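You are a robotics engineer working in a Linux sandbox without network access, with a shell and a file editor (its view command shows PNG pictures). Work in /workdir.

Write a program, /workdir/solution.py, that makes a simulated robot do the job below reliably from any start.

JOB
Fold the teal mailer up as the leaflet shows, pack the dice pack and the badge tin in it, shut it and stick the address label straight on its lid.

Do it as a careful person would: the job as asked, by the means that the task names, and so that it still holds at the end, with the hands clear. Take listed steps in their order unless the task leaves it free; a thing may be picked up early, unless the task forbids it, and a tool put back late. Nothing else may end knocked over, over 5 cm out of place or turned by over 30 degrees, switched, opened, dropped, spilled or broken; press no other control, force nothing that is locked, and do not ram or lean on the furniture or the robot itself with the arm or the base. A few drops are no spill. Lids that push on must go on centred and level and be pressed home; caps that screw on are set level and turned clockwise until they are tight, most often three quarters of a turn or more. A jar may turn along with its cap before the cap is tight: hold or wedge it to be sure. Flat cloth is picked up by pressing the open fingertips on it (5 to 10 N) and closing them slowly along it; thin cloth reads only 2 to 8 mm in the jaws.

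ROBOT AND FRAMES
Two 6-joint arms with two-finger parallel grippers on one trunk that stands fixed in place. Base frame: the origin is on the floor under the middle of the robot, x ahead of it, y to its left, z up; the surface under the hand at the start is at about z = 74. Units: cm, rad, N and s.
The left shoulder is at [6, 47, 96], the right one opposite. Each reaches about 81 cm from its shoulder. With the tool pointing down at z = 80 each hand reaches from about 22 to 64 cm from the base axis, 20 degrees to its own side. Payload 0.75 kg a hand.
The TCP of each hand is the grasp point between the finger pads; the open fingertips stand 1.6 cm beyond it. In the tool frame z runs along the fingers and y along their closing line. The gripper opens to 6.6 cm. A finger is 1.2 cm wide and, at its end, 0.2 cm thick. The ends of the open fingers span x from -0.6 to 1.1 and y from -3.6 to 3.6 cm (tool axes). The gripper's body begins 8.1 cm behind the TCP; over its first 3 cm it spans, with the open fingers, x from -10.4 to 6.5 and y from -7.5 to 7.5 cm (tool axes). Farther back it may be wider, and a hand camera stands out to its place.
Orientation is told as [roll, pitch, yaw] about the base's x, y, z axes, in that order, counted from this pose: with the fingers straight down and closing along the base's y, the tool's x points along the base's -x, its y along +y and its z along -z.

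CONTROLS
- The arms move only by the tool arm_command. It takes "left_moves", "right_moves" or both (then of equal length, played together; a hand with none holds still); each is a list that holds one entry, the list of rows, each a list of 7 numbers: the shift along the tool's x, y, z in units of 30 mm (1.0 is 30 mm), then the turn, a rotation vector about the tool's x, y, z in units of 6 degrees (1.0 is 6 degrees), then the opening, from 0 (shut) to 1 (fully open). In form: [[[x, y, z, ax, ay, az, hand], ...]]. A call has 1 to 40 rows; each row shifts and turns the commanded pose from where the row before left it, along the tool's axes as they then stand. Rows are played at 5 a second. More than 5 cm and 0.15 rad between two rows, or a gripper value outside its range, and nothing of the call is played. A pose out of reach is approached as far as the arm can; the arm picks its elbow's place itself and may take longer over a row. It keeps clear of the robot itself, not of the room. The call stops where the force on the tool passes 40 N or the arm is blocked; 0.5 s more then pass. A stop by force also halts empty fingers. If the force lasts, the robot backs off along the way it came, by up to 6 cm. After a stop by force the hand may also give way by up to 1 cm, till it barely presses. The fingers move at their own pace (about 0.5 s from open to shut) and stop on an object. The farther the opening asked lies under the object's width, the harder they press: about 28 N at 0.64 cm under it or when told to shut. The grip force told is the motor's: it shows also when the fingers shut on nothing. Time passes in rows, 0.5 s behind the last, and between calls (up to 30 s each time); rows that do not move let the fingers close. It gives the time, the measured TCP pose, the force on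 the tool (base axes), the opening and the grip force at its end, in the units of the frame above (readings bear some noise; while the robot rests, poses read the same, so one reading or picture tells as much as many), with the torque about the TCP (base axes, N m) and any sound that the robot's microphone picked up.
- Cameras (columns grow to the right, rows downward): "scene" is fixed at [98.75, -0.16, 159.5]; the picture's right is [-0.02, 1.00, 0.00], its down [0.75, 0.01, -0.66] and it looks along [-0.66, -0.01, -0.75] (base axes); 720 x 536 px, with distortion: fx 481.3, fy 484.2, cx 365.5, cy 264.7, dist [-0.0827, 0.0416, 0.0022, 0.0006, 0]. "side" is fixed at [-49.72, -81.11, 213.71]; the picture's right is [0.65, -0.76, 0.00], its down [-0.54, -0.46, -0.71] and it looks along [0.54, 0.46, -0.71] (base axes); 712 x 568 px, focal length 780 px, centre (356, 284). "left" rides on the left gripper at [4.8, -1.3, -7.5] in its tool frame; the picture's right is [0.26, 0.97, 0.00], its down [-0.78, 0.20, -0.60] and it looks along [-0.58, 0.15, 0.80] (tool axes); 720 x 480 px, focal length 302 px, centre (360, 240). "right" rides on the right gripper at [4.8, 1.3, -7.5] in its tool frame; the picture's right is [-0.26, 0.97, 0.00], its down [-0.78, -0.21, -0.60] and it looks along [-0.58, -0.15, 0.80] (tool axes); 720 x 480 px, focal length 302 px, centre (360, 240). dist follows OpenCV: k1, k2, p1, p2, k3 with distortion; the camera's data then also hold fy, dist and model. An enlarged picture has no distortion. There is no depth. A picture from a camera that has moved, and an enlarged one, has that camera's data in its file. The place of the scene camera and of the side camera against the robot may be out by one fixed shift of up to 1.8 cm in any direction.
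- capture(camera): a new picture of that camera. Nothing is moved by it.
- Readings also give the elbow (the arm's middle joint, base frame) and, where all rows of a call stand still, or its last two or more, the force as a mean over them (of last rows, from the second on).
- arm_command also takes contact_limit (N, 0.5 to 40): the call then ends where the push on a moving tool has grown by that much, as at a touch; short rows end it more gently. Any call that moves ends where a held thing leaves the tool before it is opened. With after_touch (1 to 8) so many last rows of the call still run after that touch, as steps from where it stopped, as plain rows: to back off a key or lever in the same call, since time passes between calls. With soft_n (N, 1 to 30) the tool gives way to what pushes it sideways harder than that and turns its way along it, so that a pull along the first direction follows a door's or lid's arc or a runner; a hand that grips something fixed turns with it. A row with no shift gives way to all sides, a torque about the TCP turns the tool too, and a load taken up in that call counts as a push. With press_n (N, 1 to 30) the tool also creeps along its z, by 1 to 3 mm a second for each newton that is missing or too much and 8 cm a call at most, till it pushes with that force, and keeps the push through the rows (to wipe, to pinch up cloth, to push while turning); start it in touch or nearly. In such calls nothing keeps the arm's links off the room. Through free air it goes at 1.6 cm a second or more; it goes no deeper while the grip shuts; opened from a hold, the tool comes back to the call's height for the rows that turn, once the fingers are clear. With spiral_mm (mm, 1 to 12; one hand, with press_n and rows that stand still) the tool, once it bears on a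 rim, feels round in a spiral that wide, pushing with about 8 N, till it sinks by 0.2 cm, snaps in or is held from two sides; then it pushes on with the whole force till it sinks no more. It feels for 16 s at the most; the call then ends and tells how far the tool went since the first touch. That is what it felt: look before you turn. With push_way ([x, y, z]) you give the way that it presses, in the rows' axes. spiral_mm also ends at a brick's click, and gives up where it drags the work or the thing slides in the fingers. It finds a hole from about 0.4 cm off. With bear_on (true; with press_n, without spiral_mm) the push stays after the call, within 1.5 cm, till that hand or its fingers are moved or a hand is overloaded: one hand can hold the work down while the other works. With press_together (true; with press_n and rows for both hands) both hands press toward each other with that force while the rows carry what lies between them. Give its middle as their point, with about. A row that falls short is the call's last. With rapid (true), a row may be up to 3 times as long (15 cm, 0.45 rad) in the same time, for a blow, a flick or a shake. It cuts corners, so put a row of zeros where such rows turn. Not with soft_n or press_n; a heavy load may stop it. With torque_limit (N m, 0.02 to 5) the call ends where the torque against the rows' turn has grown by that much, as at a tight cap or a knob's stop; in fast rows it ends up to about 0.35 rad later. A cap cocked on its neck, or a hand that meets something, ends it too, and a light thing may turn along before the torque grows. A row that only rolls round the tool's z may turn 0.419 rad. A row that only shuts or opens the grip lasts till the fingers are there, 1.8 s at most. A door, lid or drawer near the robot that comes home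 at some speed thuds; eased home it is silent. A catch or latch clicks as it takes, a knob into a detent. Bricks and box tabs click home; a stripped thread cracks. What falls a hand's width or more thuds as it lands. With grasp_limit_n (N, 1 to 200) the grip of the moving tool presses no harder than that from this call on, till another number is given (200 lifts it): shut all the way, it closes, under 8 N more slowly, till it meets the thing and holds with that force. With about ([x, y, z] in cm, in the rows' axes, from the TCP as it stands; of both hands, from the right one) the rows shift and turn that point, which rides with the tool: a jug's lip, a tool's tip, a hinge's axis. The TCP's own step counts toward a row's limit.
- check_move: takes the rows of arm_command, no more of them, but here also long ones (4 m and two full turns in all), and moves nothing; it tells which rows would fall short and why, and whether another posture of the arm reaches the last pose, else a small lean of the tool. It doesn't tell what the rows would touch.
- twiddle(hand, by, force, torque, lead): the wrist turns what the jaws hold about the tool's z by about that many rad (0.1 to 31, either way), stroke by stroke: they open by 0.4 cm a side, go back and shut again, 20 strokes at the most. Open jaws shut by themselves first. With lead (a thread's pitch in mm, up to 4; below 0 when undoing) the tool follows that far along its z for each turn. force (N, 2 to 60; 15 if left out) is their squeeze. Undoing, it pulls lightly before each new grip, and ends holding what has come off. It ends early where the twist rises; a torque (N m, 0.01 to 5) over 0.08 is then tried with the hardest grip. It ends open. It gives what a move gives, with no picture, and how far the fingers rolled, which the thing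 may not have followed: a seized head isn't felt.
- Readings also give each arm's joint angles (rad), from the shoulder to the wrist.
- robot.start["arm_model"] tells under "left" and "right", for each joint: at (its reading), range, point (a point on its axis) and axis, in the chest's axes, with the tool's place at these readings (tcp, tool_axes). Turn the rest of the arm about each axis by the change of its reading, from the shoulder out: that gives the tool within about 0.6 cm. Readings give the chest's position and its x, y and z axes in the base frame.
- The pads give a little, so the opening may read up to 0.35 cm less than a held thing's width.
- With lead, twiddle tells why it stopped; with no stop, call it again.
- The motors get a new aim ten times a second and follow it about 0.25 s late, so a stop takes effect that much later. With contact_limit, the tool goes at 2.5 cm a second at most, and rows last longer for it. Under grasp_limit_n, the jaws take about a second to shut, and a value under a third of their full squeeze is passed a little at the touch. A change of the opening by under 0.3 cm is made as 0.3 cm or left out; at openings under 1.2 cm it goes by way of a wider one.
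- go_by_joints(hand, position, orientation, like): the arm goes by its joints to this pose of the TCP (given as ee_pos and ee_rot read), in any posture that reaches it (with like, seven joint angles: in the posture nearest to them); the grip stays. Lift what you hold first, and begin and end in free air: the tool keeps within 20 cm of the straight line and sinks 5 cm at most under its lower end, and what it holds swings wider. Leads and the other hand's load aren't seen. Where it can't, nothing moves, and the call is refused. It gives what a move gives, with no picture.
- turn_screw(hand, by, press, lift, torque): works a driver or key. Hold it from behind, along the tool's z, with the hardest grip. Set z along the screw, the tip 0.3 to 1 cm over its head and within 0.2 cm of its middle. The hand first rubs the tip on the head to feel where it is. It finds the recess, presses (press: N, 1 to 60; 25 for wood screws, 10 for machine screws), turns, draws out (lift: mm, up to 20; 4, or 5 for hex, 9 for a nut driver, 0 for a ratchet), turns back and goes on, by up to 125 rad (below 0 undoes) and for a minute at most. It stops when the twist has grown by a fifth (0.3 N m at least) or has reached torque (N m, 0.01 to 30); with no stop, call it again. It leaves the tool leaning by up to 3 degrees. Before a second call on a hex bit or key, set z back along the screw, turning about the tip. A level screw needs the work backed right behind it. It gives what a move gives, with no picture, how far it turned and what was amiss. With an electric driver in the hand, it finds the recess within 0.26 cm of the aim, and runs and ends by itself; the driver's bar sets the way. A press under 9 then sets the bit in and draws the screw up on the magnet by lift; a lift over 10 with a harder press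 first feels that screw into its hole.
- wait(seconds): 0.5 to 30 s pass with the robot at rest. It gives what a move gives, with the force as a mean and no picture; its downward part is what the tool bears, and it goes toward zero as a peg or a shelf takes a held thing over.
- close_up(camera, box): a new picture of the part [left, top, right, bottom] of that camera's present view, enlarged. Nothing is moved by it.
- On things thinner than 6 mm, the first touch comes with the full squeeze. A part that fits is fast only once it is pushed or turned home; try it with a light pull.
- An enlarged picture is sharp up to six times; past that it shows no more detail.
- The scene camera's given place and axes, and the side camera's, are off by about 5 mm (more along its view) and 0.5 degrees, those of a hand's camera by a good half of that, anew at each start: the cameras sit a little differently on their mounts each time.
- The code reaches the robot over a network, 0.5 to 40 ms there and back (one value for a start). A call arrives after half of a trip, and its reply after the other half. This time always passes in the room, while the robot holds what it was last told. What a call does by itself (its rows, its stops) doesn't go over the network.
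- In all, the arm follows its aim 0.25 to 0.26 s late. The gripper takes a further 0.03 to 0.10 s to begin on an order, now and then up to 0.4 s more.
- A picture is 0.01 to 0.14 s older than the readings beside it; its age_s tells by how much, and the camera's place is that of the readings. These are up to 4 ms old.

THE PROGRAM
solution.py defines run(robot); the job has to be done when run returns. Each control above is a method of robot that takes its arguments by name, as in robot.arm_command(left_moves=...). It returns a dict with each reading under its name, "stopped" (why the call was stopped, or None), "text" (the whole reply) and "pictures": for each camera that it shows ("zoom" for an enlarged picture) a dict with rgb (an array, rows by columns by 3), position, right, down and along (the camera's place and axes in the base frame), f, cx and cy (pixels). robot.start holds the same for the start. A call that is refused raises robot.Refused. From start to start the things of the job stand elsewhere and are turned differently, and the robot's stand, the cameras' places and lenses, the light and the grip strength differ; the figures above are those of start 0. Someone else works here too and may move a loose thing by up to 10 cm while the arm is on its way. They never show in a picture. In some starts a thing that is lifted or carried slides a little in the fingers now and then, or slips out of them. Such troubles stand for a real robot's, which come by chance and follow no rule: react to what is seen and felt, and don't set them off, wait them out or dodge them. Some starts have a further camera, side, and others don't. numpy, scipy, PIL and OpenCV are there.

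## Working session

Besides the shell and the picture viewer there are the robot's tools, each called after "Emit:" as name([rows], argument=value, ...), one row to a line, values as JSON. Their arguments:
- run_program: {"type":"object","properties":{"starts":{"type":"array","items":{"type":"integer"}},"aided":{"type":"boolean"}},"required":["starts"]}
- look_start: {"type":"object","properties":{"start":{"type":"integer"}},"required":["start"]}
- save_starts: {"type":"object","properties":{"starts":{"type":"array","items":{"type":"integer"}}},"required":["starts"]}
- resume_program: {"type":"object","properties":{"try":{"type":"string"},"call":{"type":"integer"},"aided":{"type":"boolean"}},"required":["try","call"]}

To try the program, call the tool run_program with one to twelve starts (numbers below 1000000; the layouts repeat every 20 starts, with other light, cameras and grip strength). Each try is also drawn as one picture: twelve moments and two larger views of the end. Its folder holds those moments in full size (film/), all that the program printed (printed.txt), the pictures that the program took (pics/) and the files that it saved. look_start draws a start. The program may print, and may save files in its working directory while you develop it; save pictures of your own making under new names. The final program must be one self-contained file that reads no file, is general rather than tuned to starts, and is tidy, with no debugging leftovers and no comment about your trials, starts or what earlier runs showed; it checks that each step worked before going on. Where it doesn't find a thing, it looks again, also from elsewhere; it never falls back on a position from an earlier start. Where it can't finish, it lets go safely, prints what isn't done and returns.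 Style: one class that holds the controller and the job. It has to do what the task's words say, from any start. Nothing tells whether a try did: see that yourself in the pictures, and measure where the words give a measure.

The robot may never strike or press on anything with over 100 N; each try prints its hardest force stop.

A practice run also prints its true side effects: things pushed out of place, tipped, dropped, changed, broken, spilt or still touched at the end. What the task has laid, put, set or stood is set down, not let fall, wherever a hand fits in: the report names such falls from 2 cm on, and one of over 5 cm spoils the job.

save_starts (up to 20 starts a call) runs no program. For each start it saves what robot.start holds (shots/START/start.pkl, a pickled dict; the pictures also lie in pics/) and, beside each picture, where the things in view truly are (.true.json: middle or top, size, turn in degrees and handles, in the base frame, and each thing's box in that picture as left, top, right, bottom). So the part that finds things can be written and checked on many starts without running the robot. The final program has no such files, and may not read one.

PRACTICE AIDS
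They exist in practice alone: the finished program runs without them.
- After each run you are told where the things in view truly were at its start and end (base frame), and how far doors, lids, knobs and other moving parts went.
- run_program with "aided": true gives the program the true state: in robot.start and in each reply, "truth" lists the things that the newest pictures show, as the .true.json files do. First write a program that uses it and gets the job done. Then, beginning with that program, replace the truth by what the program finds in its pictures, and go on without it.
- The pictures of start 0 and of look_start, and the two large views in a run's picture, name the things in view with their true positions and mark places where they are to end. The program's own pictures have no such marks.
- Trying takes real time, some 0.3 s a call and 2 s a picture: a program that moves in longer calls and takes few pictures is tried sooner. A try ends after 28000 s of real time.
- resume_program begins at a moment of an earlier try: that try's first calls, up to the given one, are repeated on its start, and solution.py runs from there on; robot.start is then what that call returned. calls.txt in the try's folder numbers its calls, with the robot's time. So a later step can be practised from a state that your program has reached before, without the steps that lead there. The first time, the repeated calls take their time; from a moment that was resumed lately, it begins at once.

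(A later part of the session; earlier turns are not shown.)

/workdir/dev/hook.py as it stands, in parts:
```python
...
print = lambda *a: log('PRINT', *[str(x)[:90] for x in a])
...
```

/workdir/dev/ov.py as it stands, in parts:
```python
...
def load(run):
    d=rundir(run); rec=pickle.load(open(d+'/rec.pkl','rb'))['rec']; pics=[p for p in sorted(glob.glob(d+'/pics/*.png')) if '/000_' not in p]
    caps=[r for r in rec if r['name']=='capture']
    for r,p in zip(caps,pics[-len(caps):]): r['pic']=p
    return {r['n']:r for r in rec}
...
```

Emit:
run_program(starts=[17,18,19,3,31,20,24,25], aided=true)

```text
start 17: the program ran to its end; ended at 978 s after 359 calls; force stops 0; side effects: none; picture: runs/075_start17/film.png
truly, at the start (base frame, cm): teal mailer middle [27.7, -2.0, 74.1], turned -76.0 degrees; dice pack middle [38.9, 36.6, 74.9], turned 100.0 degrees; teal mailer inside top [28.1, -1.9, 74.3], turned -76.0 degrees; badge tin middle [62.2, 31.9, 74.8], turned 169.0 degrees; address label middle [45.2, -48.6, 81.5], turned -107.0 degrees; teal mailer right outer wall middle [30.7, -13.9, 74.1], turned to -0.0 degrees (shut 90.0, open 0.0); teal mailer right wall top middle [31.4, -17.1, 74.1], turned to 0.0 degrees (shut 90.0, open 0.0); teal mailer right inner wall middle [32.2, -20.2, 74.1], turned to 0.0 degrees (shut 90.0, open 0.0); teal mailer right back ear middle [38.4, -11.1, 74.1], turned to 0.0 degrees (shut 90.0, open 0.0); teal mailer right front ear middle [22.5, -15.0, 74.1], turned to -0.0 degrees (shut 90.0, open 0.0); teal mailer left lid wing middle [41.4, 12.0, 74.1], turned to 0.0 degrees (shut 90.0, open 0.0); teal mailer left back ear middle [33.0, 11.0, 74.1], turned to 0.0 degrees (shut 90.0,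 open 0.0); teal mailer back wall middle [35.9, 0.0, 74.1], turned to -0.0 degrees (shut 90.0, open 0.0); teal mailer left inner wall middle [23.3, 16.3, 74.1], turned to 0.0 degrees (shut 90.0, open 0.0); teal mailer right lid wing middle [46.3, -8.1, 74.1], turned to 0.0 degrees (shut 90.0, open 0.0); teal mailer front wall middle [19.6, -3.9, 74.1], turned to 0.0 degrees (shut 90.0, open 0.0)
truly, at the end (base frame, cm): teal mailer middle [27.2, -35.4, 79.5], turned -133.0 degrees; dice pack middle [32.2, -31.6, 77.0], turned -42.0 degrees; teal mailer inside top [27.3, -35.5, 79.1], turned -133.0 degrees; badge tin middle [29.2, -34.7, 76.6], turned -135.0 degrees; address label middle [45.2, -48.6, 81.5], turned -107.0 degrees; teal mailer left front ear middle [35.4, -30.8, 82.6], turned to 89.5 degrees (shut 90.0, open 0.0); teal mailer front wall middle [29.3, -37.4, 85.0], turned to 89.5 degrees (shut 90.0, open 0.0); teal mailer tuck flap middle [29.5, -37.6, 84.7], turned to 89.5 degrees (shut 90.0, open 0.0); teal mailer left outer wall middle [35.7, -30.6, 79.5], turned to 89.5 degrees (shut 90.0, open 0.0); teal mailer left inner wall middle [35.2, -31.1, 79.5], turned to 89.4 degrees (shut 90.0, open 0.0); teal mailer left lid wing middle [35.5, -31.9, 79.5], turned to 89.0 degrees (shut 90.0, open 0.0); teal mailer left wall top middle [37.6, -32.8, 79.5], turned to 89.9 degrees (shut 90.0, open 0.0); teal mailer left back ear middle [35.3, -30.7, 76.5], turned to 89.5 degrees (shut 90.0, open 0.0); teal mailer lid middle [31.4, -39.4, 79.4], turned to 90.1 degrees (shut 90.0, open 0.0); teal mailer right front ear middle [23.1, -43.9, 82.6], turned to 89.5 degrees (shut 90.0, open 0.0); teal mailer right lid wing middle [24.5, -43.7, 79.5], turned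 to 100.1 degrees (shut 90.0, open 0.0)
truly, parts that move: teal mailer right outer wall turns from 90 (shut) to 0 (open) degrees: -0 at the start, -3.6 to 90.4 on the way, 89.6 at the end; teal mailer right wall top turns from 90 (shut) to 0 (open) degrees: 0 at the start, -0.8 to 99 on the way, 84.2 at the end; teal mailer right inner wall turns from 90 (shut) to 0 (open) degrees: 0 at the start, 0 to 109.1 on the way, 95 at the end; teal mailer right back ear turns from 90 (shut) to 0 (open) degrees: 0 at the start, -77.2 to 146.3 on the way, 89.5 at the end; teal mailer right front ear turns from 90 (shut) to 0 (open) degrees: -0 at the start, -53.5 to 166.4 on the way, 89.5 at the end; teal mailer left lid wing turns from 90 (shut) to 0 (open) degrees: 0 at the start, -5.4 to 172 on the way, 89 at the end; teal mailer left back ear turns from 90 (shut) to 0 (open) degrees: 0 at the start, -77.2 to 152.7 on the way, 89.5 at the end; teal mailer back wall turns from 90 (shut) to 0 (open) degrees: -0 at the start, -0.1 to 162.2 on the way, 90.6 at the end

start 18: the program ran to its end; ended at 1181 s after 440 calls; force stops 0; side effects: none; picture: runs/075_start18/film.png
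truly, at the start (base frame, cm): teal mailer middle [31.9, -10.8, 74.1], turned -100.0 degrees; dice pack middle [51.4, 22.6, 74.9], turned 133.0 degrees; teal mailer inside top [32.3, -10.9, 74.3], turned -100.0 degrees; badge tin middle [57.1, 33.7, 74.8], turned -117.0 degrees; address label middle [44.9, -55.4, 81.5], turned -116.0 degrees; teal mailer left inner wall middle [35.3, 7.7, 74.1], turned to 0.0 degrees (shut 90.0, open 0.0); teal mailer left wall top middle [34.8, 4.5, 74.1], turned to 0.0 degrees (shut 90.0, open 0.0); teal mailer left outer wall middle [34.2, 1.3, 74.1], turned to -0.0 degrees (shut 90.0, open 0.0); teal mailer left front ear middle [25.9, 1.9, 74.1], turned to -0.0 degrees (shut 90.0, open 0.0); teal mailer left back ear middle [42.1, -1.1, 74.1], turned to 0.0 degrees (shut 90.0, open 0.0); teal mailer right outer wall middle [29.7, -22.9, 74.1], turned to -0.0 degrees (shut 90.0, open 0.0); teal mailer back wall middle [40.2, -12.3, 74.1], turned to -0.0 degrees (shut 90.0, open 0.0); teal mailer front wall middle [23.8, -9.3, 74.1], turned to 0.0 degrees (shut 90.0, open 0.0); teal mailer right back ear middle [38.0, -23.5, 74.1], turned to 0.0 degrees (shut 90.0, open 0.0); teal mailer right wall top middle [29.1, -26.1, 74.1], turned to 0.0 degrees (shut 90.0, open 0.0); teal mailer right front ear middle [21.8, -20.5, 74.1], turned to -0.0 degrees (shut 90.0, open 0.0)
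truly, at the end (base frame, cm): teal mailer middle [37.9, 2.0, 74.1], turned -91.0 degrees; dice pack middle [37.7, 5.3, 75.2], turned 180.0 degrees; teal mailer inside top [38.3, 1.9, 74.3], turned -91.0 degrees; badge tin middle [37.5, -1.2, 75.1], turned -78.0 degrees; address label middle [38.0, 0.3, 80.0], turned -91.0 degrees; teal mailer left wall top middle [38.1, 11.0, 80.0], turned to 92.0 degrees (shut 90.0, open 0.0); teal mailer left front ear middle [35.0, 11.0, 77.0], turned to 89.5 degrees (shut 90.0, open 0.0); teal mailer left outer wall middle [38.1, 11.3, 77.1], turned to 89.5 degrees (shut 90.0, open 0.0); teal mailer left inner wall middle [38.1, 10.6, 77.1], turned to 87.3 degrees (shut 90.0, open 0.0); teal mailer left lid wing middle [38.1, 9.8, 77.7], turned to 100.0 degrees (shut 90.0, open 0.0); teal mailer right wall top middle [37.8, -7.1, 80.0], turned to 93.1 degrees (shut 90.0, open 0.0); teal mailer left back ear middle [41.0, 10.9, 76.9], turned to 89.5 degrees (shut 90.0, open 0.0); lead plug middle [41.4, 38.6, 74.7], turned -90.0 degrees; teal mailer right front ear middle [34.7, -7.0, 77.0], turned to 89.5 degrees (shut 90.0, open 0.0); teal mailer right outer wall middle [37.8, -7.4, 77.1], turned to 89.5 degrees (shut 90.0, open 0.0); motor lead middle [29.1, 42.2, 74.3]
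truly, parts that move: teal mailer left inner wall turns from 90 (shut) to 0 (open) degrees: 0 at the start, 0 to 109.8 on the way, 87.3 at the end; teal mailer left wall top turns from 90 (shut) to 0 (open) degrees: 0 at the start, -0.6 to 94.7 on the way, 92 at the end; teal mailer left outer wall turns from 90 (shut) to 0 (open) degrees: -0 at the start, -0.1 to 90.5 on the way, 89.5 at the end; teal mailer left front ear turns from 90 (shut) to 0 (open) degrees: -0 at the start, -68.9 to 160.5 on the way, 89.5 at the end; teal mailer left back ear turns from 90 (shut) to 0 (open) degrees: 0 at the start, -75 to 150.4 on the way, 89.5 at the end; teal mailer right outer wall turns from 90 (shut) to 0 (open) degrees: -0 at the start, -2.3 to 90.4 on the way, 89.5 at the end; teal mailer back wall turns from 90 (shut) to 0 (open) degrees: -0 at the start, -0.1 to 161.7 on the way, 91 at the end; teal mailer front wall turns from 90 (shut) to 0 (open) degrees: 0 at the start, 0 to 160 on the way, 89.4 at the end

start 19: the program ran to its end; ended at 1076 s after 398 calls; force stops 1, the hardest at 43 N; side effects: none; picture: runs/075_start19/film.png
truly, at the start (base frame, cm): teal mailer middle [26.3, 1.6, 74.1], turned -94.0 degrees; dice pack middle [56.9, 47.5, 74.9], turned 98.0 degrees; teal mailer inside top [26.7, 1.6, 74.3], turned -94.0 degrees; badge tin middle [32.8, 37.9, 74.8], turned -72.0 degrees; address label middle [34.3, -36.1, 81.5], turned -107.0 degrees; teal mailer left inner wall middle [27.5, 20.4, 74.1], turned to 0.0 degrees (shut 90.0, open 0.0); teal mailer left wall top middle [27.3, 17.2, 74.1], turned to 0.0 degrees (shut 90.0, open 0.0); teal mailer left back ear middle [35.2, 12.5, 74.1], turned to 0.0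 degrees (shut 90.0, open 0.0); teal mailer left outer wall middle [27.1, 13.9, 74.1], turned to -0.0 degrees (shut 90.0, open 0.0); teal mailer left lid wing middle [43.5, 10.9, 74.1], turned to 0.0 degrees (shut 90.0, open 0.0); teal mailer right outer wall middle [25.6, -10.6, 74.1], turned to -0.0 degrees (shut 90.0, open 0.0); teal mailer right back ear middle [33.8, -10.2, 74.1], turned to 0.0 degrees (shut 90.0, open 0.0); teal mailer right wall top middle [25.4, -13.9, 74.1], turned to 0.0 degrees (shut 90.0, open 0.0); teal mailer back wall middle [34.7, 1.1, 74.1], turned to -0.0 degrees (shut 90.0, open 0.0); teal mailer right inner wall middle [25.2, -17.1, 74.1], turned to 0.0 degrees (shut 90.0, open 0.0); teal mailer left front ear middle [18.8, 13.5, 74.1], turned to -0.0 degrees (shut 90.0, open 0.0)
truly, at the end (base frame, cm): teal mailer middle [38.5, 1.7, 74.1], turned -91.0 degrees; dice pack middle [38.0, 5.3, 75.2], turned 179.0 degrees; badge tin middle [38.2, -1.3, 75.1], turned 167.0 degrees; address label middle [38.3, 0.0, 80.0], turned -91.0 degrees; teal mailer left wall top middle [38.6, 10.8, 80.0], turned to 91.8 degrees (shut 90.0, open 0.0); label feeder middle [38.9, -37.5, 77.7], turned -107.0 degrees; teal mailer left front ear middle [35.6, 10.8, 77.0], turned to 89.5 degrees (shut 90.0, open 0.0); teal mailer left outer wall middle [38.7, 11.1, 77.1], turned to 89.5 degrees (shut 90.0, open 0.0); teal mailer left inner wall middle [38.6, 10.4, 77.1], turned to 87.5 degrees (shut 90.0, open 0.0); teal mailer left lid wing middle [38.7, 9.6, 77.7], turned to 99.8 degrees (shut 90.0, open 0.0); teal mailer right wall top middle [38.3, -7.3, 80.0], turned to 93.0 degrees (shut 90.0, open 0.0); teal mailer left back ear middle [41.6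, 10.7, 76.9], turned to 89.5 degrees (shut 90.0, open 0.0); teal mailer right outer wall middle [38.3, -7.6, 77.1], turned to 89.5 degrees (shut 90.0, open 0.0); teal mailer right inner wall middle [38.3, -6.9, 77.1], turned to 86.3 degrees (shut 90.0, open 0.0); teal mailer right lid wing middle [38.4, -6.1, 77.7], turned to 99.9 degrees (shut 90.0, open 0.0); teal mailer right back ear middle [41.3, -7.3, 76.9], turned to 89.5 degrees (shut 90.0, open 0.0)
truly, parts that move: teal mailer left inner wall turns from 90 (shut) to 0 (open) degrees: 0 at the start, 0 to 111 on the way, 87.5 at the end; teal mailer left wall top turns from 90 (shut) to 0 (open) degrees: 0 at the start, -0.3 to 94.4 on the way, 91.8 at the end; teal mailer left back ear turns from 90 (shut) to 0 (open) degrees: 0 at the start, -73.5 to 152 on the way, 89.5 at the end; teal mailer left outer wall turns from 90 (shut) to 0 (open) degrees: -0 at the start, -0 to 90.4 on the way, 89.5 at the end; teal mailer left lid wing turns from 90 (shut) to 0 (open) degrees: 0 at the start, -3.8 to 172 on the way, 99.8 at the end; teal mailer right outer wall turns from 90 (shut) to 0 (open) degrees: -0 at the start, -3.6 to 90.2 on the way, 89.5 at the end; teal mailer right back ear turns from 90 (shut) to 0 (open) degrees: 0 at the start, -73.5 to 147.2 on the way, 89.5 at the end; teal mailer right wall top turns from 90 (shut) to 0 (open) degrees: 0 at the start, -0.8 to 99.1 on the way, 93 at the end

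start 3: the program ran to its end; ended at 1058 s after 383 calls; force stops 0; side effects: none; picture: runs/075_start3/film.png
truly, at the start (base frame, cm): teal mailer middle [28.5, 1.1, 74.1], turned -72.0 degrees; dice pack middle [57.3, 46.5, 74.9], turned -69.0 degrees; teal mailer inside top [28.9, 1.2, 74.3], turned -72.0 degrees; badge tin middle [42.8, 43.5, 74.8], turned -7.0 degrees; address label middle [38.6, -39.0, 81.5], turned -59.0 degrees; teal mailer left back ear middle [32.8, 14.5, 74.1], turned to 0.0 degrees (shut 90.0, open 0.0); teal mailer left lid wing middle [41.0, 16.1, 74.1], turned to 0.0 degrees (shut 90.0, open 0.0); teal mailer left inner wall middle [22.6, 19.0, 74.1], turned to 0.0 degrees (shut 90.0, open 0.0); teal mailer front wall middle [20.6, -1.5, 74.1], turned to 0.0 degrees (shut 90.0, open 0.0); teal mailer right outer wall middle [32.4, -10.6, 74.1], turned to -0.0 degrees (shut 90.0, open 0.0); teal mailer left wall top middle [23.6, 15.9, 74.1], turned to 0.0 degrees (shut 90.0, open 0.0); teal mailer right front ear middle [24.3, -12.3, 74.1], turned to -0.0 degrees (shut 90.0, open 0.0); teal mailer left outer wall middle [24.7, 12.8, 74.1], turned to -0.0 degrees (shut 90.0, open 0.0); teal mailer back wall middle [36.5, 3.7, 74.1], turned to -0.0 degrees (shut 90.0, open 0.0); teal mailer right wall top middle [33.4, -13.7, 74.1], turned to 0.0 degrees (shut 90.0, open 0.0); teal mailer right back ear middle [39.9, -7.1, 74.1], turned to 0.0 degrees (shut 90.0, open 0.0)
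truly, at the end (base frame, cm): teal mailer middle [39.0, 2.4, 74.1], turned -92.0 degrees; dice pack middle [39.3, 6.1, 75.2], turned -1.0 degrees; teal mailer inside top [39.4, 2.4, 74.3], turned -92.0 degrees; badge tin middle [39.0, -0.5, 75.1], turned -78.0 degrees; address label middle [39.2, 0.3, 80.0], turned -92.0 degrees; teal mailer left wall top middle [39.3, 11.4, 80.0], turned to 92.6 degrees (shut 90.0, open 0.0); label feeder middle [42.8, -36.5, 77.7], turned -59.0 degrees; teal mailer left front ear middle [36.2, 11.5, 77.0], turned to 89.5 degrees (shut 90.0, open 0.0); teal mailer left outer wall middle [39.3, 11.7, 77.1], turned to 89.5 degrees (shut 90.0, open 0.0); teal mailer left lid wing middle [39.3, 10.2, 77.7], turned to 99.9 degrees (shut 90.0, open 0.0); teal mailer left inner wall middle [39.2, 11.0, 77.1], turned to 86.7 degrees (shut 90.0, open 0.0); teal mailer right wall top middle [38.7, -6.6, 80.0], turned to 92.8 degrees (shut 90.0, open 0.0); teal mailer left back ear middle [42.2, 11.3, 76.9], turned to 89.5 degrees (shut 90.0, open 0.0); teal mailer right front ear middle [35.6, -6.5, 77.0], turned to 89.5 degrees (shut 90.0, open 0.0); teal mailer right outer wall middle [38.7, -7.0, 77.1], turned to 89.5 degrees (shut 90.0, open 0.0); teal mailer right inner wall middle [38.7, -6.2, 77.1], turned to 86.5 degrees (shut 90.0, open 0.0)
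truly, parts that move: teal mailer left back ear turns from 90 (shut) to 0 (open) degrees: 0 at the start, -73.9 to 156 on the way, 89.5 at the end; teal mailer left lid wing turns from 90 (shut) to 0 (open) degrees: 0 at the start, -4.5 to 172 on the way, 99.9 at the end; teal mailer left inner wall turns from 90 (shut) to 0 (open) degrees: 0 at the start, 0 to 111.1 on the way, 86.7 at the end; teal mailer front wall turns from 90 (shut) to 0 (open) degrees: 0 at the start, 0 to 159.8 on the way, 89.4 at the end; teal mailer right outer wall turns from 90 (shut) to 0 (open) degrees: -0 at the start, -1.7 to 90.4 on the way, 89.5 at the end; teal mailer left wall top turns from 90 (shut) to 0 (open) degrees: 0 at the start, -0.5 to 94.7 on the way, 92.6 at the end; teal mailer right front ear turns from 90 (shut) to 0 (open) degrees: -0 at the start, -67.7 to 159.4 on the way, 89.5 at the end; teal mailer left outer wall turns from 90 (shut) to 0 (open) degrees: -0 at the start, -0 to 90.4 on the way, 89.5 at the end

start 31: the program ran to its end; ended at 1150 s after 429 calls; force stops 0; side effects: none; picture: runs/075_start31/film.png
truly, at the start (base frame, cm): teal mailer middle [33.8, -10.4, 74.1], turned -67.0 degrees; dice pack middle [42.5, 27.6, 74.9], turned -16.0 degrees; teal mailer inside top [34.1, -10.3, 74.3], turned -67.0 degrees; badge tin middle [57.0, 22.4, 74.8], turned 125.0 degrees; address label middle [33.0, -58.3, 81.5], turned -80.0 degrees; teal mailer left back ear middle [36.8, 3.3, 74.1], turned to 0.0 degrees (shut 90.0, open 0.0); teal mailer left wall top middle [27.6, 3.9, 74.1], turned to 0.0 degrees (shut 90.0, open 0.0); teal mailer left outer wall middle [28.9, 0.9, 74.1], turned to -0.0 degrees (shut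 90.0, open 0.0); teal mailer left inner wall middle [26.4, 6.9, 74.1], turned to 0.0 degrees (shut 90.0, open 0.0); teal mailer left lid wing middle [44.9, 5.6, 74.1], turned to 0.0 degrees (shut 90.0, open 0.0); teal mailer back wall middle [41.5, -7.1, 74.1], turned to -0.0 degrees (shut 90.0, open 0.0); teal mailer left front ear middle [21.7, -3.2, 74.1], turned to -0.0 degrees (shut 90.0, open 0.0); teal mailer lid middle [49.0, -3.9, 74.1], turned to -0.0 degrees (shut 90.0, open 0.0); teal mailer front wall middle [26.1, -13.7, 74.1], turned to 0.0 degrees (shut 90.0, open 0.0); teal mailer tuck flap middle [56.2, -0.8, 74.1], turned to -0.0 degrees (shut 90.0, open 0.0); teal mailer right outer wall middle [38.6, -21.7, 74.1], turned to -0.0 degrees (shut 90.0, open 0.0)
truly, at the end (base frame, cm): teal mailer middle [38.0, 2.4, 74.1], turned -92.0 degrees; teal mailer inside top [38.4, 2.3, 74.3], turned -92.0 degrees; badge tin middle [37.2, -0.4, 75.1], turned 104.0 degrees; address label middle [37.7, 0.8, 80.0], turned -92.0 degrees; teal mailer left wall top middle [38.4, 11.4, 80.0], turned to 92.2 degrees (shut 90.0, open 0.0); teal mailer left front ear middle [35.3, 11.5, 77.0], turned to 89.5 degrees (shut 90.0, open 0.0); teal mailer left outer wall middle [38.4, 11.7, 77.1], turned to 89.5 degrees (shut 90.0, open 0.0); teal mailer left inner wall middle [38.4, 11.0, 77.1], turned to 87.1 degrees (shut 90.0, open 0.0); teal mailer left lid wing middle [38.4, 10.2, 77.7], turned to 99.4 degrees (shut 90.0, open 0.0); teal mailer right wall top middle [37.7, -6.7, 80.0], turned to 92.8 degrees (shut 90.0, open 0.0); teal mailer left back ear middle [41.3, 11.3, 76.9], turned to 89.5 degrees (shut 90.0, open 0.0); lead plug middle [41.4, 38.6,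 74.7], turned -90.0 degrees; motor lead middle [29.1, 42.2, 74.3]; teal mailer right front ear middle [34.7, -6.5, 77.0], turned to 89.5 degrees (shut 90.0, open 0.0); teal mailer right outer wall middle [37.7, -7.0, 77.1], turned to 89.5 degrees (shut 90.0, open 0.0); teal mailer right inner wall middle [37.7, -6.3, 77.1], turned to 86.5 degrees (shut 90.0, open 0.0)
truly, parts that move: teal mailer left back ear turns from 90 (shut) to 0 (open) degrees: 0 at the start, -77.4 to 151.2 on the way, 89.5 at the end; teal mailer left wall top turns from 90 (shut) to 0 (open) degrees: 0 at the start, -0.4 to 94.6 on the way, 92.2 at the end; teal mailer left outer wall turns from 90 (shut) to 0 (open) degrees: -0 at the start, -0 to 90.4 on the way, 89.5 at the end; teal mailer left inner wall turns from 90 (shut) to 0 (open) degrees: 0 at the start, -0.1 to 110.2 on the way, 87.1 at the end; teal mailer left lid wing turns from 90 (shut) to 0 (open) degrees: 0 at the start, -5.8 to 172 on the way, 99.4 at the end; teal mailer back wall turns from 90 (shut) to 0 (open) degrees: -0 at the start, -0.1 to 162.3 on the way, 91.1 at the end; teal mailer left front ear turns from 90 (shut) to 0 (open) degrees: -0 at the start, -62.3 to 157.5 on the way, 89.5 at the end; teal mailer lid turns from 90 (shut) to 0 (open) degrees: -0 at the start, -3.5 to 91.5 on the way, 91.5 at the end

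start 20: the program ran to its end; ended at 1059 s after 380 calls; force stops 0; side effects: none; picture: runs/075_start20/film.png
truly, at the start (base frame, cm): teal mailer middle [31.5, -7.6, 74.1], turned -61.0 degrees; dice pack middle [35.1, 44.7, 74.9], turned 44.0 degrees; teal mailer inside top [31.9, -7.4, 74.3], turned -61.0 degrees; badge tin middle [57.7, 34.7, 74.8], turned 121.0 degrees; address label middle [46.2, -41.4, 81.5], turned -125.0 degrees; teal mailer left lid wing middle [41.0, 9.5, 74.1], turned to 0.0 degrees (shut 90.0, open 0.0); teal mailer left back ear middle [33.2, 6.3, 74.1], turned to 0.0 degrees (shut 90.0, open 0.0); teal mailer back wall middle [38.8, -3.6, 74.1], turned to -0.0 degrees (shut 90.0, open 0.0); teal mailer right outer wall middle [37.5, -18.4, 74.1], turned to -0.0 degrees (shut 90.0, open 0.0); teal mailer front wall middle [24.2, -11.7, 74.1], turned to 0.0 degrees (shut 90.0, open 0.0); teal mailer right back ear middle [44.2, -13.6, 74.1], turned to 0.0 degrees (shut 90.0, open 0.0); teal mailer right front ear middle [29.8, -21.6, 74.1], turned to -0.0 degrees (shut 90.0, open 0.0); teal mailer right wall top middle [39.1, -21.3, 74.1], turned to 0.0 degrees (shut 90.0, open 0.0); teal mailer left inner wall middle [22.4, 8.8, 74.1], turned to 0.0 degrees (shut 90.0, open 0.0); teal mailer right inner wall middle [40.6, -24.1, 74.1], turned to 0.0 degrees (shut 90.0, open 0.0); teal mailer left wall top middle [24.0, 6.0, 74.1], turned to 0.0 degrees (shut 90.0, open 0.0)
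truly, at the end (base frame, cm): teal mailer middle [38.9, 2.6, 74.1], turned -87.0 degrees; dice pack middle [38.5, 6.1, 75.2], turned -176.0 degrees; teal mailer inside top [39.3, 2.6, 74.3], turned -87.0 degrees; badge tin middle [38.8, -0.6, 75.1], turned 104.0 degrees; address label middle [39.4, 0.9, 80.0], turned -87.0 degrees; teal mailer left wall top middle [38.5, 11.6, 80.0], turned to 91.0 degrees (shut 90.0, open 0.0); teal mailer left front ear middle [35.4, 11.4, 77.0], turned to 89.5 degrees (shut 90.0, open 0.0); teal mailer left outer wall middle [38.5, 11.9, 77.1], turned to 89.5 degrees (shut 90.0, open 0.0); teal mailer left inner wall middle [38.5, 11.2, 77.1], turned to 88.3 degrees (shut 90.0, open 0.0); teal mailer left lid wing middle [38.6, 10.4, 77.7], turned to 100.1 degrees (shut 90.0, open 0.0); teal mailer left back ear middle [41.5, 11.7, 76.9], turned to 89.5 degrees (shut 90.0, open 0.0); teal mailer right wall top middle [39.3, -6.5, 80.0], turned to 93.1 degrees (shut 90.0, open 0.0); teal mailer right front ear middle [36.2, -6.6, 77.0], turned to 89.5 degrees (shut 90.0, open 0.0); teal mailer right outer wall middle [39.3, -6.8, 77.1], turned to 89.5 degrees (shut 90.0, open 0.0); teal mailer lid middle [38.9, 2.6, 79.8], turned to 91.5 degrees (shut 90.0, open 0.0); teal mailer right inner wall middle [39.3, -6.1, 77.1], turned to 86.2 degrees (shut 90.0, open 0.0)
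truly, parts that move: teal mailer left lid wing turns from 90 (shut) to 0 (open) degrees: 0 at the start, -4.9 to 172 on the way, 100.1 at the end; teal mailer left back ear turns from 90 (shut) to 0 (open) degrees: 0 at the start, -72 to 153.2 on the way, 89.5 at the end; teal mailer back wall turns from 90 (shut) to 0 (open) degrees: -0 at the start, -0.1 to 160.9 on the way, 91.1 at the end; teal mailer right outer wall turns from 90 (shut) to 0 (open) degrees: -0 at the start, -2.8 to 90.4 on the way, 89.5 at the end; teal mailer front wall turns from 90 (shut) to 0 (open) degrees: 0 at the start, 0 to 160.1 on the way, 89.4 at the end; teal mailer right back ear turns from 90 (shut) to 0 (open) degrees: 0 at the start, -72 to 146.2 on the way, 89.5 at the end; teal mailer right front ear turns from 90 (shut) to 0 (open) degrees: -0 at the start, -69.4 to 159.1 on the way, 89.5 at the end; teal mailer right wall top turns from 90 (shut) to 0 (open) degrees: 0 at the start, -0.8 to 99.2 on the way, 93.1 at the end

start 24: the program ran to its end; ended at 1045 s after 387 calls; force stops 0; side effects: none; picture: runs/075_start24/film.png
truly, at the start (base frame, cm): teal mailer middle [28.6, -1.1, 74.1], turned -97.0 degrees; dice pack middle [24.8, 27.8, 74.9], turned 49.0 degrees; teal mailer inside top [29.0, -1.1, 74.3], turned -97.0 degrees; badge tin middle [40.3, 39.6, 74.8], turned -103.0 degrees; address label middle [55.6, -47.4, 81.5], turned -110.0 degrees; teal mailer right back ear middle [35.4, -13.4, 74.1], turned to 0.0 degrees (shut 90.0, open 0.0); teal mailer right outer wall middle [27.1, -13.3, 74.1], turned to -0.0 degrees (shut 90.0, open 0.0); teal mailer right wall top middle [26.8, -16.6, 74.1], turned to 0.0 degrees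 (shut 90.0, open 0.0); teal mailer back wall middle [36.9, -2.1, 74.1], turned to -0.0 degrees (shut 90.0, open 0.0); teal mailer right lid wing middle [43.9, -13.3, 74.1], turned to 0.0 degrees (shut 90.0, open 0.0); teal mailer right inner wall middle [26.4, -19.8, 74.1], turned to 0.0 degrees (shut 90.0, open 0.0); teal mailer lid middle [45.0, -3.1, 74.1], turned to -0.0 degrees (shut 90.0, open 0.0); teal mailer right front ear middle [19.1, -11.4, 74.1], turned to -0.0 degrees (shut 90.0, open 0.0); teal mailer front wall middle [20.3, -0.1, 74.1], turned to 0.0 degrees (shut 90.0, open 0.0); teal mailer tuck flap middle [52.8, -4.0, 74.1], turned to -0.0 degrees (shut 90.0, open 0.0); teal mailer left back ear middle [38.1, 9.2, 74.1], turned to 0.0 degrees (shut 90.0, open 0.0)
truly, at the end (base frame, cm): teal mailer middle [37.6, 2.0, 74.1], turned -92.0 degrees; dice pack middle [37.3, 5.4, 75.2], turned 179.0 degrees; teal mailer inside top [38.0, 2.0, 74.3], turned -92.0 degrees; badge tin middle [37.3, -0.8, 75.1], turned 177.0 degrees; address label middle [37.5, 0.1, 80.0], turned -92.0 degrees; teal mailer left wall top middle [37.9, 11.0, 80.0], turned to 92.6 degrees (shut 90.0, open 0.0); teal mailer left front ear middle [34.8, 11.1, 77.0], turned to 89.5 degrees (shut 90.0, open 0.0); teal mailer left outer wall middle [37.9, 11.4, 77.1], turned to 89.5 degrees (shut 90.0, open 0.0); teal mailer left inner wall middle [37.8, 10.6, 77.1], turned to 86.7 degrees (shut 90.0, open 0.0); teal mailer left lid wing middle [37.9, 9.8, 77.7], turned to 100.1 degrees (shut 90.0, open 0.0); teal mailer right wall top middle [37.3, -7.0, 80.0], turned to 93.6 degrees (shut 90.0, open 0.0); teal mailer left back ear middle [40.8, 10.9, 76.9], turned to 89.5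 degrees (shut 90.0, open 0.0); teal mailer right outer wall middle [37.3, -7.3, 77.1], turned to 89.5 degrees (shut 90.0, open 0.0); teal mailer right inner wall middle [37.4, -6.6, 77.1], turned to 85.7 degrees (shut 90.0, open 0.0); teal mailer right lid wing middle [37.5, -5.8, 77.7], turned to 100.0 degrees (shut 90.0, open 0.0); teal mailer right back ear middle [40.3, -7.1, 76.9], turned to 89.5 degrees (shut 90.0, open 0.0)
truly, parts that move: teal mailer right back ear turns from 90 (shut) to 0 (open) degrees: 0 at the start, -74.6 to 141.7 on the way, 89.5 at the end; teal mailer right outer wall turns from 90 (shut) to 0 (open) degrees: -0 at the start, -3.6 to 90.4 on the way, 89.5 at the end; teal mailer right wall top turns from 90 (shut) to 0 (open) degrees: 0 at the start, -0.7 to 98.8 on the way, 93.6 at the end; teal mailer back wall turns from 90 (shut) to 0 (open) degrees: -0 at the start, -0.1 to 161.6 on the way, 91.1 at the end; teal mailer right lid wing turns from 90 (shut) to 0 (open) degrees: 0 at the start, 0 to 172 on the way, 100 at the end; teal mailer right inner wall turns from 90 (shut) to 0 (open) degrees: 0 at the start, 0 to 110 on the way, 85.7 at the end; teal mailer lid turns from 90 (shut) to 0 (open) degrees: -0 at the start, -3.5 to 91.5 on the way, 91.5 at the end; teal mailer right front ear turns from 90 (shut) to 0 (open) degrees: -0 at the start, -63.4 to 166.6 on the way, 89.5 at the end

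start 25: the program ran to its end; ended at 924 s after 346 calls; force stops 1, the hardest at 40 N; side effects: none; picture: runs/075_start25/film.png
truly, at the start (base frame, cm): teal mailer middle [29.9, 8.6, 74.1], turned -57.0 degrees; dice pack middle [63.8, 30.3, 74.9], turned 175.0 degrees; teal mailer inside top [30.2, 8.8, 74.3], turned -57.0 degrees; badge tin middle [62.4, 37.4, 74.8], turned 10.0 degrees; address label middle [57.3, -33.1, 81.5], turned -76.0 degrees; teal mailer left lid wing middle [38.3, 26.3, 74.1], turned to 0.0 degrees (shut 90.0, open 0.0); teal mailer left back ear middle [30.7, 22.6, 74.1], turned to 0.0 degrees (shut 90.0, open 0.0); teal mailer right front ear middle [29.1, -5.4, 74.1], turned to -0.0 degrees (shut 90.0, open 0.0); teal mailer right outer wall middle [36.5, -1.7, 74.1], turned to -0.0 degrees (shut 90.0, open 0.0); teal mailer right wall top middle [38.3, -4.5, 74.1], turned to 0.0 degrees (shut 90.0, open 0.0); teal mailer front wall middle [22.9, 4.1, 74.1], turned to 0.0 degrees (shut 90.0, open 0.0); teal mailer right inner wall middle [40.0, -7.2, 74.1], turned to 0.0 degrees (shut 90.0, open 0.0); teal mailer left wall top middle [21.5, 21.8, 74.1], turned to 0.0 degrees (shut 90.0, open 0.0); teal mailer left inner wall middle [19.7, 24.5, 74.1], turned to 0.0 degrees (shut 90.0, open 0.0); teal mailer left outer wall middle [23.3, 19.0, 74.1], turned to -0.0 degrees (shut 90.0, open 0.0); teal mailer lid middle [43.8, 17.5, 74.1], turned to -0.0 degrees (shut 90.0, open 0.0)
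truly, at the end (base frame, cm): teal mailer middle [35.5, 1.0, 74.1], turned -94.0 degrees; dice pack middle [63.8, 30.3, 74.9], turned 175.0 degrees; teal mailer inside top [35.9, 1.0, 74.3], turned -94.0 degrees; badge tin middle [62.4, 37.4, 74.8], turned 10.0 degrees; address label middle [57.3, -33.1, 81.5], turned -76.0 degrees; teal mailer left lid wing middle [41.2, 11.0, 85.3], turned to 2.2 degrees (shut 90.0, open 0.0); teal mailer right lid wing middle [40.0, -9.7, 85.3], turned to 0.2 degrees (shut 90.0, open 0.0); teal mailer left wall top middle [36.1, 10.0, 80.0], turned to 91.6 degrees (shut 90.0, open 0.0); teal mailer right inner wall middle [34.6, -12.5, 78.0], turned to 43.6 degrees (shut 90.0, open 0.0); teal mailer tuck flap middle [40.1, 0.7, 93.1], turned to 0.0 degrees (shut 90.0, open 0.0); teal mailer right wall top middle [34.5, -14.2, 75.3], turned to 74.7 degrees (shut 90.0, open 0.0); teal mailer left outer wall middle [36.1, 10.3, 77.1], turned to 89.5 degrees (shut 90.0, open 0.0); teal mailer left inner wall middle [36.0, 9.6, 77.1], turned to 87.7 degrees (shut 90.0, open 0.0); teal mailer left back ear middle [39.1, 9.8, 77.0], turned to 89.5 degrees (shut 90.0, open 0.0); teal mailer right front ear middle [31.9, -8.3, 76.9], turned to 76.5 degrees (shut 90.0, open 0.0); teal mailer right back ear middle [38.0, -8.6, 77.0], turned to 79.9 degrees (shut 90.0, open 0.0)
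truly, parts that move: teal mailer left lid wing turns from 90 (shut) to 0 (open) degrees: 0 at the start, -4.7 to 39.9 on the way, 2.2 at the end; teal mailer left back ear turns from 90 (shut) to 0 (open) degrees: 0 at the start, -73.4 to 152.8 on the way, 89.5 at the end; teal mailer right front ear turns from 90 (shut) to 0 (open) degrees: -0 at the start, -62.7 to 166.4 on the way, 76.5 at the end; teal mailer right outer wall turns from 90 (shut) to 0 (open) degrees: -0 at the start, -2.6 to 90.4 on the way, 7.7 at the end; teal mailer right wall top turns from 90 (shut) to 0 (open) degrees: 0 at the start, -0.7 to 136.4 on the way, 74.7 at the end; teal mailer front wall turns from 90 (shut) to 0 (open) degrees: 0 at the start, 0 to 158 on the way, 91.1 at the end; teal mailer right inner wall turns from 90 (shut) to 0 (open) degrees: 0 at the start, 0 to 90.4 on the way, 43.6 at the end; teal mailer left wall top turns from 90 (shut) to 0 (open) degrees: 0 at the start, -0.5 to 94.3 on the way, 91.6 at the end
```

```bash
cd /workdir; dev/s 75
```

```text
075_start17 FAIL 0:1 1:0 2:2 3:3 4:3 5:1 6:3 7:1 8:2 9:4 10:1 11:2 12:2 13:3 END 359 t 978.1 []
      [13] the mailer does not look as expected
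      [13] Not done: shutting the lid sticking the label on (the mailer does not look as expected).
075_start18 OK 0:1 1:2 2:3 3:3 4:3 5:1 6:3 7:1 8:2 9:4 10:1 11:2 12:2 13:2 14:2 END 440 t 1180.9 ['434 label off [-0.1 0.3] 0 true [-0.1 0.4 -0.1 0.0]']
      [1] the dice pack was missed
075_start19 OK 0:1 1:0 2:2 3:3 4:3 5:2 6:3 7:1 8:2 9:4 10:1 11:2 12:2 13:2 14:2 END 398 t 1076.3 ['392 label off [0.0 0.1] -0.1 true [-0.1 0.1 -0.1 0.0]']
      [5] 156 STOP row 8 (left hand):  43  fold_ear<fold_ears<fold_ears_in
075_start20 OK 0:1 1:0 2:2 3:3 4:3 5:1 6:3 7:1 8:2 9:4 10:1 11:2 12:2 13:2 14:2 END 380 t 1058.5 ['374 label off [-0.1 0.5] 0.5 true [-0.1 0.7 -0.1 0.0]']
075_start24 OK 0:1 1:0 2:2 3:3 4:3 5:1 6:3 7:1 8:2 9:4 10:1 11:2 12:2 13:2 14:2 END 387 t 1044.5 ['381 label off [0.1 0.2] -1.1 true [0.1 0.3 -0.1 0.0]']
075_start25 FAIL 0:1 1:0 2:3 3:3 4:4 5:1 6:3 7:1 8:2 9:4 10:6 END 346 t 924.3 []
      [4] 124 STOP row 3 (left hand):  40  pry<raise_front<fold_front
      [10] the mailer does not look as expected
      [10] the mailer does not look as expected
      [10] Not done: locking the right wall packing folding the wings shutting the lid sticking t
075_start3 OK 0:1 1:0 2:2 3:3 4:3 5:1 6:3 7:1 8:2 9:4 10:1 11:2 12:2 13:2 14:2 END 383 t 1057.6 ['377 label off [0.2 0.4] -0.5 true [0.3 0.6 -0.1 0.0]']
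075_start31 OK 0:1 1:2 2:3 3:3 4:3 5:1 6:3 7:1 8:2 9:4 10:1 11:2 12:2 13:2 14:2 END 429 t 1150.1 ['423 label off [-0.3 0.1] -0.2 true [-0.2 0.1 -0.1 0.0]']
```

```bash
cd /workdir; dev/l 075_start17 11 13; python3 - <<'EOF'
import pickle
R=pickle.load(open('/workdir/runs/075_start17/rec.pkl','rb'))['rec']
print([(x['n'],x['where'].split('<')[0]) for x in R if 'shut_lid' in x['where']])
EOF
dev/l 075_start25 8 10; dev/l 075_start18 1
```

```text
/workdir/runs/075_start17
== 11 packing @253 t=671 cpu=52
255   tin met 0.94 [-0.3 0.1 0.0]
258   tin met 1.00 [-0.2 0.2 0.0]
267   tin met 0.95 [0.2 0 0.0]
271 look_inside [0.0 0.0 0.1] 424 97 10 | rfe 90/90
273   pack met 0.91 [-0.5 -0.1 -0.3]
276   pack met 0.99 [-0.4 0 -0.1]
284   pack met 0.96 [0.2 0.0 0.4]
288 look_inside [0.1 0.0 0] 413 97 14 |
== 12 folding the wings @288 t=761 cpu=58
300 leave [0.1 0.1 0.6] 438 95 18 | l 3/2 llw 103/100
312 leave [0.1 0 0] 438 97 19 | l 2/2 rlw 101/100
== 13 shutting the lid @312 t=837 cpu=62
326 leave [-0.1 0.1 0.4] 399 93 21 | l -2/-1 tf 48/47
332 STOP row 10 (left hand): the held thing left the tool; the commanded  shut_lid<next_step<shut
342 leave [3.3 3.0 -13.3] 38 13 26 | l 94/91 tf 24/88 llw 106/90 rwt 90/86 riw 90/93
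PRINT Trying again: the mailer does not look as expected
353 shut [4.6 -3.8 -0.6] 173 53 34 | l 55/90 tf 75/90
PRINT Not done: shutting the lid sticking the label on (the mailer does not look as expected).
END 359 t 978.1
[(327, 'swing'), (328, 'press_strip'), (329, 'swing'), (330, 'shut_lid'), (331, 'shut_lid'), (332, 'shut_lid'), (333, 'jump'), (334, 'jump'), (335, 'shut_lid'), (336, 'wait'), (337, 'leave'), (339, 'leave')]
/workdir/runs/075_start25
== 8 folding the right ears @213 t=560 cpu=48
218 _run_code [0.3 0.2 0.0] 170 64 13 | bw 90/88 rbe -44/-35
229 fold_ears [0.0 0 -0.3] 291 83 22 | rfe 90/95 rbe 79/80
== 9 raising the right wall @229 t=602 cpu=53
236 pry_side [0.1 -0.1 0.5] 295 83 23 | row 11/12
243 leave [0.1 0.0 -0.5] 298 83 20 | rbe 84/90 row 48/90
246 _run_code [0.1 0 -0.5] 193 85 13 |
254 leave [0.0 0.0 0.2] 277 83 22 | row 48/52 rwt 39/40
== 10 locking the right wall @254 t=659 cpu=57
262 leave [0.1 0 0.2] 224 80 21 | rfe 92/89 row 51/51 rwt 85/55 riw 11/49
280 leave [0.1 0 -0.3] 210 74 25 | rfe 91/95 rbe 84/80 row 74/10 rwt 82/72 riw 2/42
298 leave [1.6 0.1 3.1] 95 48 28 | fw 77/88 row 78/13 rwt 62/77 riw 2/45
PRINT Trying again: the mailer does not look as expected
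309 lock_side [0.1 -0.2 -0.8] 256 66 34 | row 63/14 rwt 93/76 riw 37/45
329 leave [0.1 -0.1 0] 145 59 27 | rfe 77/76 row 45/6 rwt 33/75 riw 9/44
PRINT Trying again: the mailer does not look as expected
340 lock_side [0.0 -0.1 0.2] 302 64 43 | row 98/8 rwt 37/75 riw -2/44
PRINT Not done: locking the right wall packing folding the wings shutting the lid sticking t
END 346 t 924.3
/workdir/runs/075_start18
== 1 making room @22 t=39 cpu=8
24   pack met 0.48 [0.3 -0.4 -0.3]
26   pack met 0.95 [0.1 -0.2 1.0]
28   tin met 0.91 [0.4 -0.1 0.0]
30   tin met 0.95 [0.4 -0.1 0.0]
33 clutter (36 36) 0.173
35 clutter (46 36) 0.238
37 clutter (56 35) 0.204
39 clutter (63 33) 0.140
41 clutter (25 30) 0.013
43   pack met 0.94 [0.2 -0.2 1.2]
46   pack met 0.99 [0 0 0.4]
PRINT Trying again: the dice pack was missed
58 make_room [0.0 0.0 0.0] 495 97 3 |
60 clutter (36 36) 0.177
62 clutter (46 36) 0.239
64 clutter (56 35) 0.204
66 clutter (63 33) 0.140
68 clutter (25 30) 0.013
70   pack met 0.45 [0.4 -0.4 -0.2]
72   pack met 0.96 [0.1 -0.2 0.3]
75   pack met 0.99 [0 0.0 0.3]
82   pack met 0.89 [0.1 -0.1 0.4]
85 move_aside [0.1 0 0.1] 466 96 3 |
```

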